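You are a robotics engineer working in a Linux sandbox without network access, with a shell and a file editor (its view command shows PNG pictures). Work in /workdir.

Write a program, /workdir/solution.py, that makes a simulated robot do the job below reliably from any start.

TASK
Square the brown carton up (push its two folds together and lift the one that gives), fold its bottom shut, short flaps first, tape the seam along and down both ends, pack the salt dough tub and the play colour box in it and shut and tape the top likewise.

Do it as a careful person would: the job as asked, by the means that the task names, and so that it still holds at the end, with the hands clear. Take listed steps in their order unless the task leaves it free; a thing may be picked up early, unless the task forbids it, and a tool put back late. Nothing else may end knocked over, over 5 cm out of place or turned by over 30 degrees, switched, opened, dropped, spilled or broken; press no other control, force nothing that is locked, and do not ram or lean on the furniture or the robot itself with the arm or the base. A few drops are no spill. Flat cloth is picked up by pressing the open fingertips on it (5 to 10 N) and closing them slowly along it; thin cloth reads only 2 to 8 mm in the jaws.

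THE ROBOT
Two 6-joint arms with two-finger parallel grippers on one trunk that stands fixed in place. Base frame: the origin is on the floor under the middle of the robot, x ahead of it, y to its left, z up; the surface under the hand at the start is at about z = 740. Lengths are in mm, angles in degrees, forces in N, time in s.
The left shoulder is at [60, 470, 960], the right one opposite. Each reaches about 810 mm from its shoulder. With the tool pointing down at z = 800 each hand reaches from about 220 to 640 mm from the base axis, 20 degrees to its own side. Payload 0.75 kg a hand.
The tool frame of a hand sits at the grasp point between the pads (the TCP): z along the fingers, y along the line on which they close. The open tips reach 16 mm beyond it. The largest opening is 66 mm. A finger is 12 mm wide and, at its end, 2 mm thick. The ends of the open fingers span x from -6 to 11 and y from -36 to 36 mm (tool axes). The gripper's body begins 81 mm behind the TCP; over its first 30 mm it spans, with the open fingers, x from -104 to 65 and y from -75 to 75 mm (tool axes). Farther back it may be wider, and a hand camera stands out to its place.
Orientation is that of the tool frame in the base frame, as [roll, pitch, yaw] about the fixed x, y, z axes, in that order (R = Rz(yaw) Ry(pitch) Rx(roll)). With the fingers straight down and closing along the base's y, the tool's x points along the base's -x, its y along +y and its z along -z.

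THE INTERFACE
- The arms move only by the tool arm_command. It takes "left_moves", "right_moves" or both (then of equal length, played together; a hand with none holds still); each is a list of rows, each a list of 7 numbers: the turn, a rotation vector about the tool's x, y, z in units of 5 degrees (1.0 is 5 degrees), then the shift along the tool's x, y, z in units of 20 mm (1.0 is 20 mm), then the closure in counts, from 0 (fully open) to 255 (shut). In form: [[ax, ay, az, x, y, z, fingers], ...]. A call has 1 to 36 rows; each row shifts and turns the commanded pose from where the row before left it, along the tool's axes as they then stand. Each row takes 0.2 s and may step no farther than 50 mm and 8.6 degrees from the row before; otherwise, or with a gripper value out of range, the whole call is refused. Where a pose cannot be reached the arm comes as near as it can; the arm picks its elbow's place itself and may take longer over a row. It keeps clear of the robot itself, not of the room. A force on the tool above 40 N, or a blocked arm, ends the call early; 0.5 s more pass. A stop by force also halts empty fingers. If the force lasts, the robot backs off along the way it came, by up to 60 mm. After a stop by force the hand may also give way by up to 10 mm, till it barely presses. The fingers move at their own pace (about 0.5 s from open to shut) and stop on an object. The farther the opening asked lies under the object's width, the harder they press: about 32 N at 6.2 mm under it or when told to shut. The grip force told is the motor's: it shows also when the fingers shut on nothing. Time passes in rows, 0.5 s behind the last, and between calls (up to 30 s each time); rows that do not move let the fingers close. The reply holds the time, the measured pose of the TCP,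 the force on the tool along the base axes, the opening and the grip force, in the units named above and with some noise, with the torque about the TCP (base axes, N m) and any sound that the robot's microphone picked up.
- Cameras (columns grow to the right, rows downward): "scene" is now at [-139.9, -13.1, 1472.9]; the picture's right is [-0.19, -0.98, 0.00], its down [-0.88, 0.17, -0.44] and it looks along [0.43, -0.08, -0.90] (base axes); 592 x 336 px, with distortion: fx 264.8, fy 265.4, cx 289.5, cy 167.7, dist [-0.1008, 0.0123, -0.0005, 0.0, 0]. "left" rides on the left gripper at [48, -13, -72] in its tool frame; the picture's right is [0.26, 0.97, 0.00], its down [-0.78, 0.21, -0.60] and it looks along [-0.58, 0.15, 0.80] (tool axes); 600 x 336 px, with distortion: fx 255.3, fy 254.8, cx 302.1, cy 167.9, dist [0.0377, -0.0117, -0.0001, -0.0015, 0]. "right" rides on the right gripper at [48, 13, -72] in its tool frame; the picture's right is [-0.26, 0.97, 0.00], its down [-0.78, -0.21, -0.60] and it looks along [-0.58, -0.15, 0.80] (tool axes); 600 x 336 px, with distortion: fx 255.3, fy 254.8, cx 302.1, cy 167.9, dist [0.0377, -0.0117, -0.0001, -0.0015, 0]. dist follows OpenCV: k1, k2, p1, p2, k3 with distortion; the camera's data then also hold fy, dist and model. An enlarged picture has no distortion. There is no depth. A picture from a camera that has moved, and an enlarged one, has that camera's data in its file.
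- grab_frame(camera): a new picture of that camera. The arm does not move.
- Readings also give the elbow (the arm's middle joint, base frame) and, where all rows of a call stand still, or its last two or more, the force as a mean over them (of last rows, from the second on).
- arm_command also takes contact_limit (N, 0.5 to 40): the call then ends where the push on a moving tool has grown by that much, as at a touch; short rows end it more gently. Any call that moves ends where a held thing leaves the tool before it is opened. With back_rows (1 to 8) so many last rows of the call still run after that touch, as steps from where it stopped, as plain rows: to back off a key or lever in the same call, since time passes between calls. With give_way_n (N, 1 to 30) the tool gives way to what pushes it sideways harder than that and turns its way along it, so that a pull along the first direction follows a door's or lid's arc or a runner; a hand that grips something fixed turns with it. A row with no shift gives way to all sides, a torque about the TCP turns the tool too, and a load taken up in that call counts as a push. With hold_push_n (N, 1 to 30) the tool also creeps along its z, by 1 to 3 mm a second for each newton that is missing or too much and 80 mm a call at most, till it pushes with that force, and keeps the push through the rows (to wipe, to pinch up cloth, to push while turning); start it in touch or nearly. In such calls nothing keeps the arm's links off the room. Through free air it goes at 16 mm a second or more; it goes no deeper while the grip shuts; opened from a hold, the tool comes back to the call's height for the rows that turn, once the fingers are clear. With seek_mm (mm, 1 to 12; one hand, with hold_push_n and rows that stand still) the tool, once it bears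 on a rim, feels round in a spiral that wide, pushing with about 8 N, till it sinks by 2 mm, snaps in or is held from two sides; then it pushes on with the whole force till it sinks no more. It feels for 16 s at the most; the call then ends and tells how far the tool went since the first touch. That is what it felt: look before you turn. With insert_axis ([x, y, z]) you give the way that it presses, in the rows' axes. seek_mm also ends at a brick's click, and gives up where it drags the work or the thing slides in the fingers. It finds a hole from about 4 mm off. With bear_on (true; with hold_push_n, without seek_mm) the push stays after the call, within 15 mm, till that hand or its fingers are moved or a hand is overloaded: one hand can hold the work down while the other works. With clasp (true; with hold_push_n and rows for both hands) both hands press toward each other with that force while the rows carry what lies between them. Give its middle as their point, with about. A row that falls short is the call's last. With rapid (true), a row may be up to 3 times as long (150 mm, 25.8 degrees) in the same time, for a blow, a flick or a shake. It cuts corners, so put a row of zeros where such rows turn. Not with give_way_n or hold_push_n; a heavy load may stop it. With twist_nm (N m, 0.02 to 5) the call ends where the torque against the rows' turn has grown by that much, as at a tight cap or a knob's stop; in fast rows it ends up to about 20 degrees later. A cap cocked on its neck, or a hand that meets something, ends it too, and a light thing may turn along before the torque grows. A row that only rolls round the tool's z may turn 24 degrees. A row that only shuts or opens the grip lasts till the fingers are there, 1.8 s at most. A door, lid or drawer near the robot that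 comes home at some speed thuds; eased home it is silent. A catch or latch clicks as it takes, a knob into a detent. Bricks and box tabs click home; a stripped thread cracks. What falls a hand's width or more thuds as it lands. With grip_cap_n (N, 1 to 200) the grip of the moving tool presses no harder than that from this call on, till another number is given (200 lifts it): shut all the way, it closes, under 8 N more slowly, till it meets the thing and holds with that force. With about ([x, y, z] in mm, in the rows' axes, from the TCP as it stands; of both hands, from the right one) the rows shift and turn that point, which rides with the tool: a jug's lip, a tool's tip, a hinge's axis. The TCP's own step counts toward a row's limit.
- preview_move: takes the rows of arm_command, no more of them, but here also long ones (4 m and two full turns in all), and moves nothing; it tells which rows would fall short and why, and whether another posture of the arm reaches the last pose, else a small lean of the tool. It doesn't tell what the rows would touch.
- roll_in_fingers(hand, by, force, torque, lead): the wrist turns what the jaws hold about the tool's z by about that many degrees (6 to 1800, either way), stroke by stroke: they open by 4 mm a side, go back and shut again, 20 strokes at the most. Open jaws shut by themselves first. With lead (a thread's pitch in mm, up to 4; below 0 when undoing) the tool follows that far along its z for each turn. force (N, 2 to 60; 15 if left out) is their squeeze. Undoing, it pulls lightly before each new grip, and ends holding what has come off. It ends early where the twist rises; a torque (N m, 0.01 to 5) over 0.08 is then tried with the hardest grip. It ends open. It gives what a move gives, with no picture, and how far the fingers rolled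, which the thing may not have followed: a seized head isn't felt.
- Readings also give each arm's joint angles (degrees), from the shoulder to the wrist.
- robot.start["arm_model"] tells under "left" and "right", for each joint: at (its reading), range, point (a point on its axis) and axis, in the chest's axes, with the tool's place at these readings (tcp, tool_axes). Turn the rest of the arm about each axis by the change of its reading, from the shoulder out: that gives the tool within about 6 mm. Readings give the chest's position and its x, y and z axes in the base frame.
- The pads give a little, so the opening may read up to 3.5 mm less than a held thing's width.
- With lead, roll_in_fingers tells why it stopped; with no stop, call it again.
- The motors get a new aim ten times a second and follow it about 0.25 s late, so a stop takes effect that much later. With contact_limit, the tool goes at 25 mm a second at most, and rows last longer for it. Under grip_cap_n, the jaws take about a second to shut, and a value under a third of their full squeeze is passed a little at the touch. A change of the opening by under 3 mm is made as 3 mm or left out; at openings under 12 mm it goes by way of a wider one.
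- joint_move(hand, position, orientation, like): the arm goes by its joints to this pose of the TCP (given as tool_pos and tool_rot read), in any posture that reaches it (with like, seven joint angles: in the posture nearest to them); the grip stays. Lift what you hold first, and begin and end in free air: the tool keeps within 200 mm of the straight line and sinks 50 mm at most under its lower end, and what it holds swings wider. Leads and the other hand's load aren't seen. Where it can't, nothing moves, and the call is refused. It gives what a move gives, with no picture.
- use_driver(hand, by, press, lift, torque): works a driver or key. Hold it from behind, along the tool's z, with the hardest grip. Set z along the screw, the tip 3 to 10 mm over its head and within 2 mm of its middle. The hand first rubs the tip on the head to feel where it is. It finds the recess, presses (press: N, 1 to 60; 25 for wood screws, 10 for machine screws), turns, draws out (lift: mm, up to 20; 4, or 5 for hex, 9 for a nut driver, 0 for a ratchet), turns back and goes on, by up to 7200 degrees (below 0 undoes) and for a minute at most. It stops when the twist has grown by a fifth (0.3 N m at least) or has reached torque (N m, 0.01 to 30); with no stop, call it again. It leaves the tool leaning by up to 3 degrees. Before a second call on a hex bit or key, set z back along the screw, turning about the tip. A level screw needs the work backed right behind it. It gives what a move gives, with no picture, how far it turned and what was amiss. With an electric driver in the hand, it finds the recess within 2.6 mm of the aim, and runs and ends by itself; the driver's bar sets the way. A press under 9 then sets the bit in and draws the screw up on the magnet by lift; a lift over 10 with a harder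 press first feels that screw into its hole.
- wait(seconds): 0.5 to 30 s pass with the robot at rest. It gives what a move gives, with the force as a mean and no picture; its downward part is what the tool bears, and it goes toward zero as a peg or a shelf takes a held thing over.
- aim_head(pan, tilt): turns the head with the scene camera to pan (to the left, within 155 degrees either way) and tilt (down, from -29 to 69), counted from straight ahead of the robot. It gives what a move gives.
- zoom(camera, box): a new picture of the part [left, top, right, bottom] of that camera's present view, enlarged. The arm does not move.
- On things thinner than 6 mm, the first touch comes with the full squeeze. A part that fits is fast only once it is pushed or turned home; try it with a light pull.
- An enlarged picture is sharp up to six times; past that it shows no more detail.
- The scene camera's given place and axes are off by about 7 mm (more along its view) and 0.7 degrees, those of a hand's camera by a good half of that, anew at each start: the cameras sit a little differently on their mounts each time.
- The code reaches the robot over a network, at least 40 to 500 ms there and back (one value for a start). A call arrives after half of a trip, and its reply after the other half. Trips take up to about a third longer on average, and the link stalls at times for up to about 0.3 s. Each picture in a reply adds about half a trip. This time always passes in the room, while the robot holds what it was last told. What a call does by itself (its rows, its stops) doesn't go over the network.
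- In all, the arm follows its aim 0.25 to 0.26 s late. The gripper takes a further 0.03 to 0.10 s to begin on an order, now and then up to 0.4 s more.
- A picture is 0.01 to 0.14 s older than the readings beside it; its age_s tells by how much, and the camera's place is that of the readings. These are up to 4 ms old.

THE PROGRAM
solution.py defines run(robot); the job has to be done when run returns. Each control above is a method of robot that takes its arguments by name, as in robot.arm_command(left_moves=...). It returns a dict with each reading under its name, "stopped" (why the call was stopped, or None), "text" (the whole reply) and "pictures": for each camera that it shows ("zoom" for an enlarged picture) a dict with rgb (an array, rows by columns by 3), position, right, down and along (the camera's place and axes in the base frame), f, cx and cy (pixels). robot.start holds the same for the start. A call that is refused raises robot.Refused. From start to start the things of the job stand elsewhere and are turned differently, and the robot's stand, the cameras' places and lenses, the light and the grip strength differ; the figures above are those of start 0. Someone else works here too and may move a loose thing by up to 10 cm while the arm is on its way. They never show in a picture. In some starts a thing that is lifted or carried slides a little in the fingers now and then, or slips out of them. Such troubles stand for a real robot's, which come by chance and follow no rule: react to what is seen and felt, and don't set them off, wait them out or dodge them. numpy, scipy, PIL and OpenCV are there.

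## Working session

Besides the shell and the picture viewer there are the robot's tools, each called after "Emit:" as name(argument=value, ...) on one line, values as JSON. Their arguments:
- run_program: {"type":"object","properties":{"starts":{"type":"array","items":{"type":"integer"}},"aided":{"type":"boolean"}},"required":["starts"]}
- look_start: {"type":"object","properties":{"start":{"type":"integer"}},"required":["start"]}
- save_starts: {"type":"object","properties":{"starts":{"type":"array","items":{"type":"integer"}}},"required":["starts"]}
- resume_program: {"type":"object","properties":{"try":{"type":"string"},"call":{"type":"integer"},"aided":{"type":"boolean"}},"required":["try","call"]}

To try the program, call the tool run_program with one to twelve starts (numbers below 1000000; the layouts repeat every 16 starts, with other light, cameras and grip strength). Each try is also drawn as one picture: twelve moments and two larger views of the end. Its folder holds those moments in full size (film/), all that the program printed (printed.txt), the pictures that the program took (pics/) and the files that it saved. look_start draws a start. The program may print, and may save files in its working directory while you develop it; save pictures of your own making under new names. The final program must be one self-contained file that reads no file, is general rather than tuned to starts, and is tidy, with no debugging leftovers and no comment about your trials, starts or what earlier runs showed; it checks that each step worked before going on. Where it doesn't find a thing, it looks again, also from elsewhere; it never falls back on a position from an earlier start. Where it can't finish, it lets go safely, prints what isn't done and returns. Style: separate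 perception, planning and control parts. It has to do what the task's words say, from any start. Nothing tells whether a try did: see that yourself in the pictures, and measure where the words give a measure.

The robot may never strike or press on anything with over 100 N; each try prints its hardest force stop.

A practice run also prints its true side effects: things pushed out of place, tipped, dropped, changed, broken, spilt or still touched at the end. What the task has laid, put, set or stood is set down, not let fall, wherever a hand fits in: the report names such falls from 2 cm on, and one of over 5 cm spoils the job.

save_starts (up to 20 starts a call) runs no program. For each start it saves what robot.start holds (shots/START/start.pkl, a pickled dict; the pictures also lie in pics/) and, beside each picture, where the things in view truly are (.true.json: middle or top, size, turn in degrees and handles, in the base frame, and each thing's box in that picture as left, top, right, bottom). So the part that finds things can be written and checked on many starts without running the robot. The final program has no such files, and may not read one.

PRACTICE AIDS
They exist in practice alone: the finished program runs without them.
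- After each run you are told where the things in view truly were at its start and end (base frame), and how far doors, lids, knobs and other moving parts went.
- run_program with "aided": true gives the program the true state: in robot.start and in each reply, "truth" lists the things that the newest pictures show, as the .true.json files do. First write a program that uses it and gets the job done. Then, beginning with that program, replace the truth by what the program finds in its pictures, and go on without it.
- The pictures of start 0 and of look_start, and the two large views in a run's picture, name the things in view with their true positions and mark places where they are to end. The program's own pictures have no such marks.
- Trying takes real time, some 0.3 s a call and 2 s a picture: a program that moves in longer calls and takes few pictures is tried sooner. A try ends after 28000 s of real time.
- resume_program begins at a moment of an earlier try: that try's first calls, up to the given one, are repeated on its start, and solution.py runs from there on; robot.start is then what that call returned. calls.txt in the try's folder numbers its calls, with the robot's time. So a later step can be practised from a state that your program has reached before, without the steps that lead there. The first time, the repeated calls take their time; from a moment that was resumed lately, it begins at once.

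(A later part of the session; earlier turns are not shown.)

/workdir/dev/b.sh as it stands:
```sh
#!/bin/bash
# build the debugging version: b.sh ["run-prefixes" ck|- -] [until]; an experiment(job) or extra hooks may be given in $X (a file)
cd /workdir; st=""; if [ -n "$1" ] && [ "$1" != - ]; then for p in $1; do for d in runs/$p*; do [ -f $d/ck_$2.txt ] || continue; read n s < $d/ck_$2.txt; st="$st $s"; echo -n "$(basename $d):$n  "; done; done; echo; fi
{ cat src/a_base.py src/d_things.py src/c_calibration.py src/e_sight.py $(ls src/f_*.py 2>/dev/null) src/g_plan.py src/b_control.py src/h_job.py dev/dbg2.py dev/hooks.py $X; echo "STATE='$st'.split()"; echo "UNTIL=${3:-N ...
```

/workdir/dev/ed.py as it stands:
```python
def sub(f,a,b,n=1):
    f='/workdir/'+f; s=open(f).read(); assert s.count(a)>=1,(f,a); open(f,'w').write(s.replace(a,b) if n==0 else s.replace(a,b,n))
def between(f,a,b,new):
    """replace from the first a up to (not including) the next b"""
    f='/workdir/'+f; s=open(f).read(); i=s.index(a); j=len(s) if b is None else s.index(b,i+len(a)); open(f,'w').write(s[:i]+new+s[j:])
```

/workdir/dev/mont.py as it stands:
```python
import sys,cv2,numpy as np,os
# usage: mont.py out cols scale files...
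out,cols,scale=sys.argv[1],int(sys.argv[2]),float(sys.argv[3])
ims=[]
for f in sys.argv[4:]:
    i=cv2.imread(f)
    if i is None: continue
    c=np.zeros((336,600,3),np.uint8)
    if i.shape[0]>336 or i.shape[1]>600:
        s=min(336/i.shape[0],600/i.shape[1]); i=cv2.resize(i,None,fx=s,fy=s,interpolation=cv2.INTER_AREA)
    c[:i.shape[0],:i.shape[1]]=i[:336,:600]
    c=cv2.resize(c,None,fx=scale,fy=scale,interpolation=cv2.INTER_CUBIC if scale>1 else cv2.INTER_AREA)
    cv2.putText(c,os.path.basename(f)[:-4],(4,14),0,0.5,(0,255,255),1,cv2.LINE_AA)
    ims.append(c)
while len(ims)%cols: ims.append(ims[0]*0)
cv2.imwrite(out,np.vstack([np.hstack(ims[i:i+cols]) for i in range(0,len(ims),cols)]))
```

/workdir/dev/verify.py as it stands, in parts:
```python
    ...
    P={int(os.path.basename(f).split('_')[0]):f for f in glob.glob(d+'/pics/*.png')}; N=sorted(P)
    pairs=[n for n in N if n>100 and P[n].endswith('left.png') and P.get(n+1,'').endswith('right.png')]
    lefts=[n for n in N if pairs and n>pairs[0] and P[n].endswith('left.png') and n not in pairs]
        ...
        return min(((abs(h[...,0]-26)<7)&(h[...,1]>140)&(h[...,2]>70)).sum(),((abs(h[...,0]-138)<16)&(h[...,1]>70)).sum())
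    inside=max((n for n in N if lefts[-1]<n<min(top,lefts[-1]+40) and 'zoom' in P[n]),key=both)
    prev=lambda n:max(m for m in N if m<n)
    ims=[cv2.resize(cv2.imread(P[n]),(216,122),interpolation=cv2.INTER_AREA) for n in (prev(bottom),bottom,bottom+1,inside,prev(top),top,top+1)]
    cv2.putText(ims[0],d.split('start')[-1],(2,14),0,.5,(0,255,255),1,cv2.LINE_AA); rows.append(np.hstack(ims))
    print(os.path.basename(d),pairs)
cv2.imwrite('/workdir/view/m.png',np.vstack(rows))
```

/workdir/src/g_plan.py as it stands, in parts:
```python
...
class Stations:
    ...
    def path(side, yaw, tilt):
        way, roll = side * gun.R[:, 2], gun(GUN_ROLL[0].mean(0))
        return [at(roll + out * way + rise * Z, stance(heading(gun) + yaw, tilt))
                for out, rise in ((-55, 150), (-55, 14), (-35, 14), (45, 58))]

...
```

View /workdir/view/m.png

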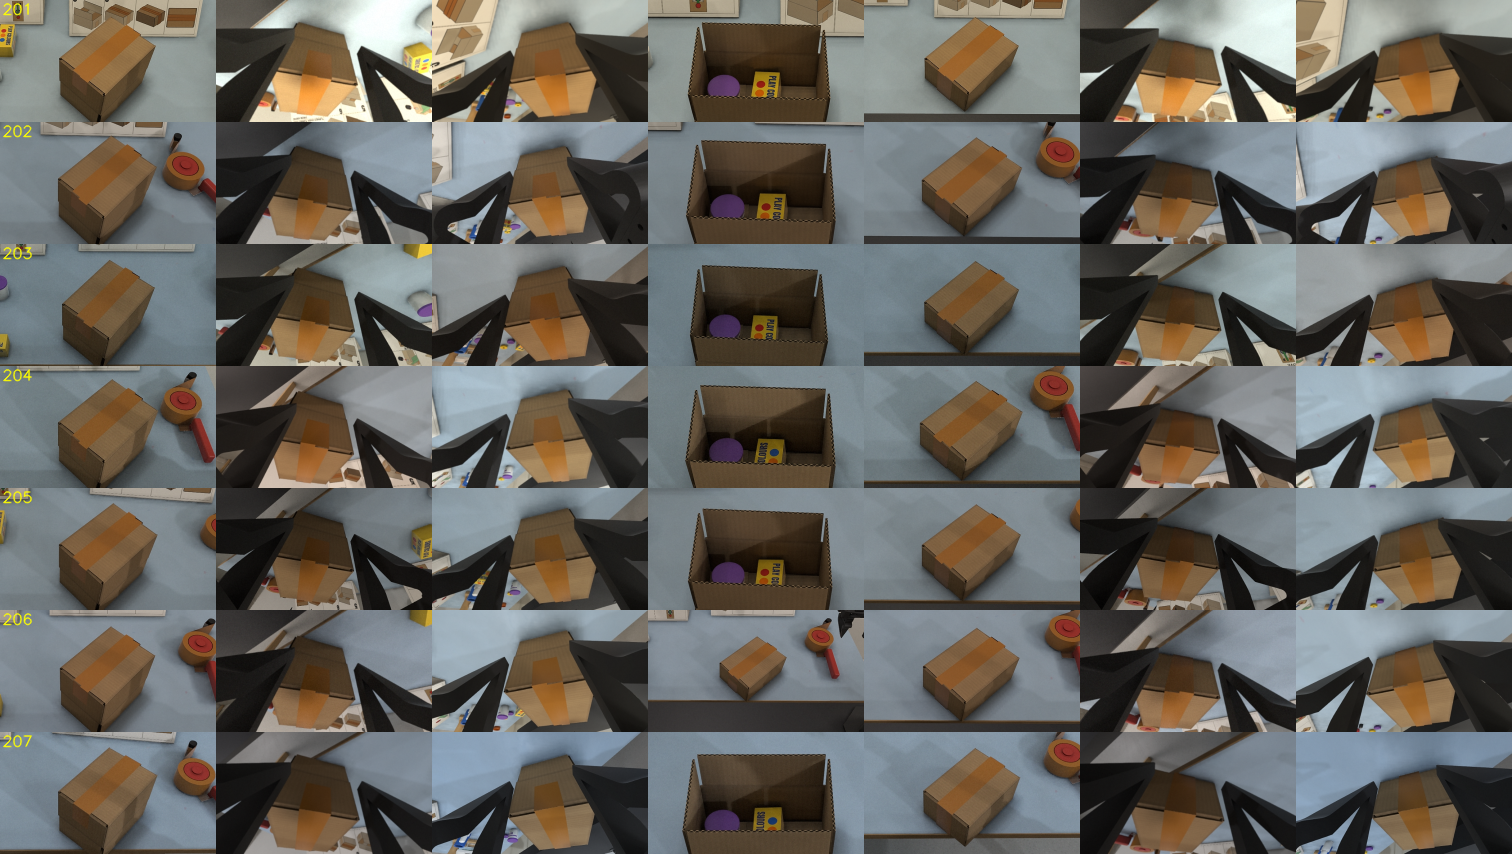

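```bash
cd /workdir && ls runs/147_start200 ; ls runs/147_start200/pics | grep png | tr '\n' ' '; df -h /workdir | tail -1; du -sh runs
```

```text
calls.txt
film
film.png
pics
printed.txt
solution.py
000_left.png 000_right.png 000_scene.png 005_zoom.png 006_zoom.png 007_zoom.png 008_zoom.png 011_left.png 013_left.png 016_left.png 018_left.png 021_left.png 023_left.png 026_left.png 028_left.png 032_right.png 034_right.png 037_right.png 040_right.png 042_right.png 045_right.png 047_right.png 049_right.png 052_scene.png 053_zoom.png 054_zoom.png 055_zoom.png 056_zoom.png 057_zoom.png 058_zoom.png 059_zoom.png 060_zoom.png 061_scene.png 062_zoom.png 063_zoom.png 064_zoom.png 068_zoom.png 070_left.png 087_zoom.png 088_zoom.png 089_zoom.png 109_zoom.png 110_zoom.png 111_zoom.png 159_zoom.png 176_zoom.png 205_zoom.png 255_zoom.png 256_zoom.png 257_zoom.png 259_right.png 270_zoom.png 320_zoom.png 330_zoom.png 331_zoom.png 332_zoom.png 333_zoom.png 336_left.png 338_right.png 341_zoom.png 366_zoom.png 392_zoom.png 422_zoom.png 449_zoom.png 450_zoom.png 451_zoom.png 452_zoom.png 453_zoom.png 454_zoom.png 467_zoom.png 469_left.png 475_zoom.png 489_zoom.png 490_zoom.png 491_zoom.png 492_zoom.png 494_left.png 501_zoom.png 512_zoom.png 513_zoom.png 515_zoom.png 526_zoom.png 554_zoom.png 603_zoom.png 604_zoom.png 605_zoom.png 607_right.png 622_zoom.png 669_zoom.png 679_zoom.png 680_zoom.png 681_zoom.png 682_zoom.png 685_left.png 686_right.png /dev/vda        252G  9.0G   73G  12% /
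7.5G	runs
```

```bash
cd /workdir && python3 - <<'E'
import sys; sys.path.insert(0,'dev')
from ed import *
sub('dev/verify.py',"pairs=[n for n in N if n>100 and P[n].endswith('left.png') and P.get(n+1,'').endswith('right.png')]","nxt=dict(zip(N,N[1:]+[0])); pairs=[n for n in N if n>100 and P[n].endswith('left.png') and nxt[n]-n<3 and P.get(nxt[n],'').endswith('right.png')]")
sub('dev/verify.py',"if lefts[-1]<n<min(top,lefts[-1]+40) and","if any(m<n<min(top,m+40) for m in lefts) and")
sub('dev/verify.py',"bottom+1","nxt[bottom]"); sub('dev/verify.py',"top+1","nxt[top]")
sub('dev/verify.py',"print(os.path.basename(d),pairs)","print(os.path.basename(d),pairs,'single left pictures',lefts)")
E
python3 dev/verify.py 147_start200 147_start206; cp view/m.png view/a.png; python3 dev/mont.py view/b.png 3 0.84 runs/147_start206/pics/{697_zoom,700_left,793_left}.png; python3 -c "
import cv2,numpy as np
a,b=cv2.imread('view/a.png'),cv2.imread('view/b.png'); cv2.imwrite('view/m.png',np.vstack([a,b[:,:a.shape[1]]]))"
```

```text
147_start200 [336, 685] single left pictures [469, 494]
147_start206 [407, 793] single left pictures [477, 515, 700]
```

View /workdir/view/m.png

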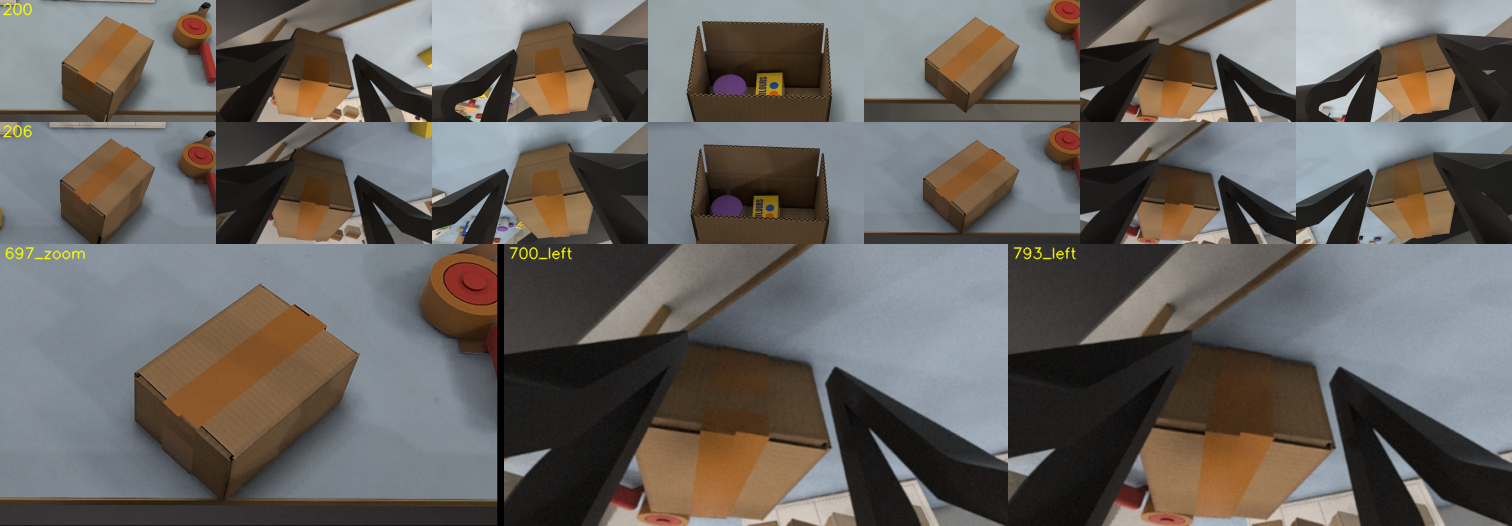

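```bash
cd /workdir && for d in runs/14[0-3]_*; do echo "$(basename $d): $(grep -a 'BACK OFF\|CRASH\|lay_tape False\|NO$' $d/log.txt | sed 's/stopped in row//; s/the commanded.*//' | cut -c1-110 | tr '\n' '|' | tr -s ' ' | cut -c1-260)"; done; X="dev/x_full.py" dev/b.sh - -
```

```text
140_start19:  82 BACK OFF ('check_hold:1559', ('the play colour box is not in the hand',))|
140_start21:  140 lift_fold 2 6 -> NO| 171 lift_fold 2 5 -> NO| 202 lift_fold 2 7.5 -> NO| 233 lift_fold 2 4 -> NO| 734 lay_tape False [(-109, 30), (89, 53), (101, 5), (160, 90)]| 823 lay_tape False [(-110, 30), (81, 53), (101, 5), (160, 90)]|
140_start26:  688 lay_tape False [(-102, 41), (98, 7), (160, 90)]|
140_start29:  77 BACK OFF ('pick:1538', ('the play colour box stands out of reach',))| 82 BACK OFF ('pick:1538', ('the play colour box stands out of reach',))| 87 BACK OFF ('pick:1538', ('the play colour box stands out of reach',))| 92 BACK OFF ('pick:1538', ('the play col
140_start38: 
140_start73:  407 BACK OFF ('check_hold:1559', ('the salt dough tub is not in the hand',))|
141_start16: 
141_start17: 
141_start18:  125 lift_fold 10 -2 -> NO| 141 lift_fold 10 -2 -> NO| 441 BACK OFF ('check_hold:1571', ('the salt dough tub is not in the hand',))|
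141_start20:  520 BACK OFF ('take_gun:1981', (' 5 (right hand): the held thing left the tool; |
141_start29:  146 BACK OFF ('lift_fold:1678', (' 4 (left hand): the force on the tool passed its limit at 40 N (the readi|
141_start37:  132 lift_fold 2 7.7 -> NO|
142_start103:  67 BACK OFF ('check_hold:1617', ('the salt dough tub is not in the hand',))| 154 lift_fold 10 -2 -> NO| 178 lift_fold 2 8.5 -> NO|
142_start104:  238 BACK OFF ('take_gun:2034', (' 6 (right hand): the held thing left the tool; |
142_start105: 
142_start106:  135 lift_fold 2 7.7 -> NO|
142_start107: 
142_start108: 
142_start109: 
142_start110:  151 lift_fold 2 7.7 -> NO| 176 lift_fold 2 8.5 -> NO|
143_start111: 
143_start112:  589 BACK OFF ('return_gun:2062', (' 19 (right hand): the held thing left the tool; |
143_start113: 
143_start114: 
143_start115: 
143_start116: 
143_start117: 
143_start118: 
143_start121:  64 BACK OFF ('check_hold:1618', ('the salt dough tub is not in the hand',))| 306 lift_fold 44 -2 -> NO| 346 BACK OFF ('lift_fold:1713', (' 1 (left hand): the force on the tool passed its limit at 46 N (the readi| 360 BACK OFF ('lift_fold:1713', (' 1 (left han
```

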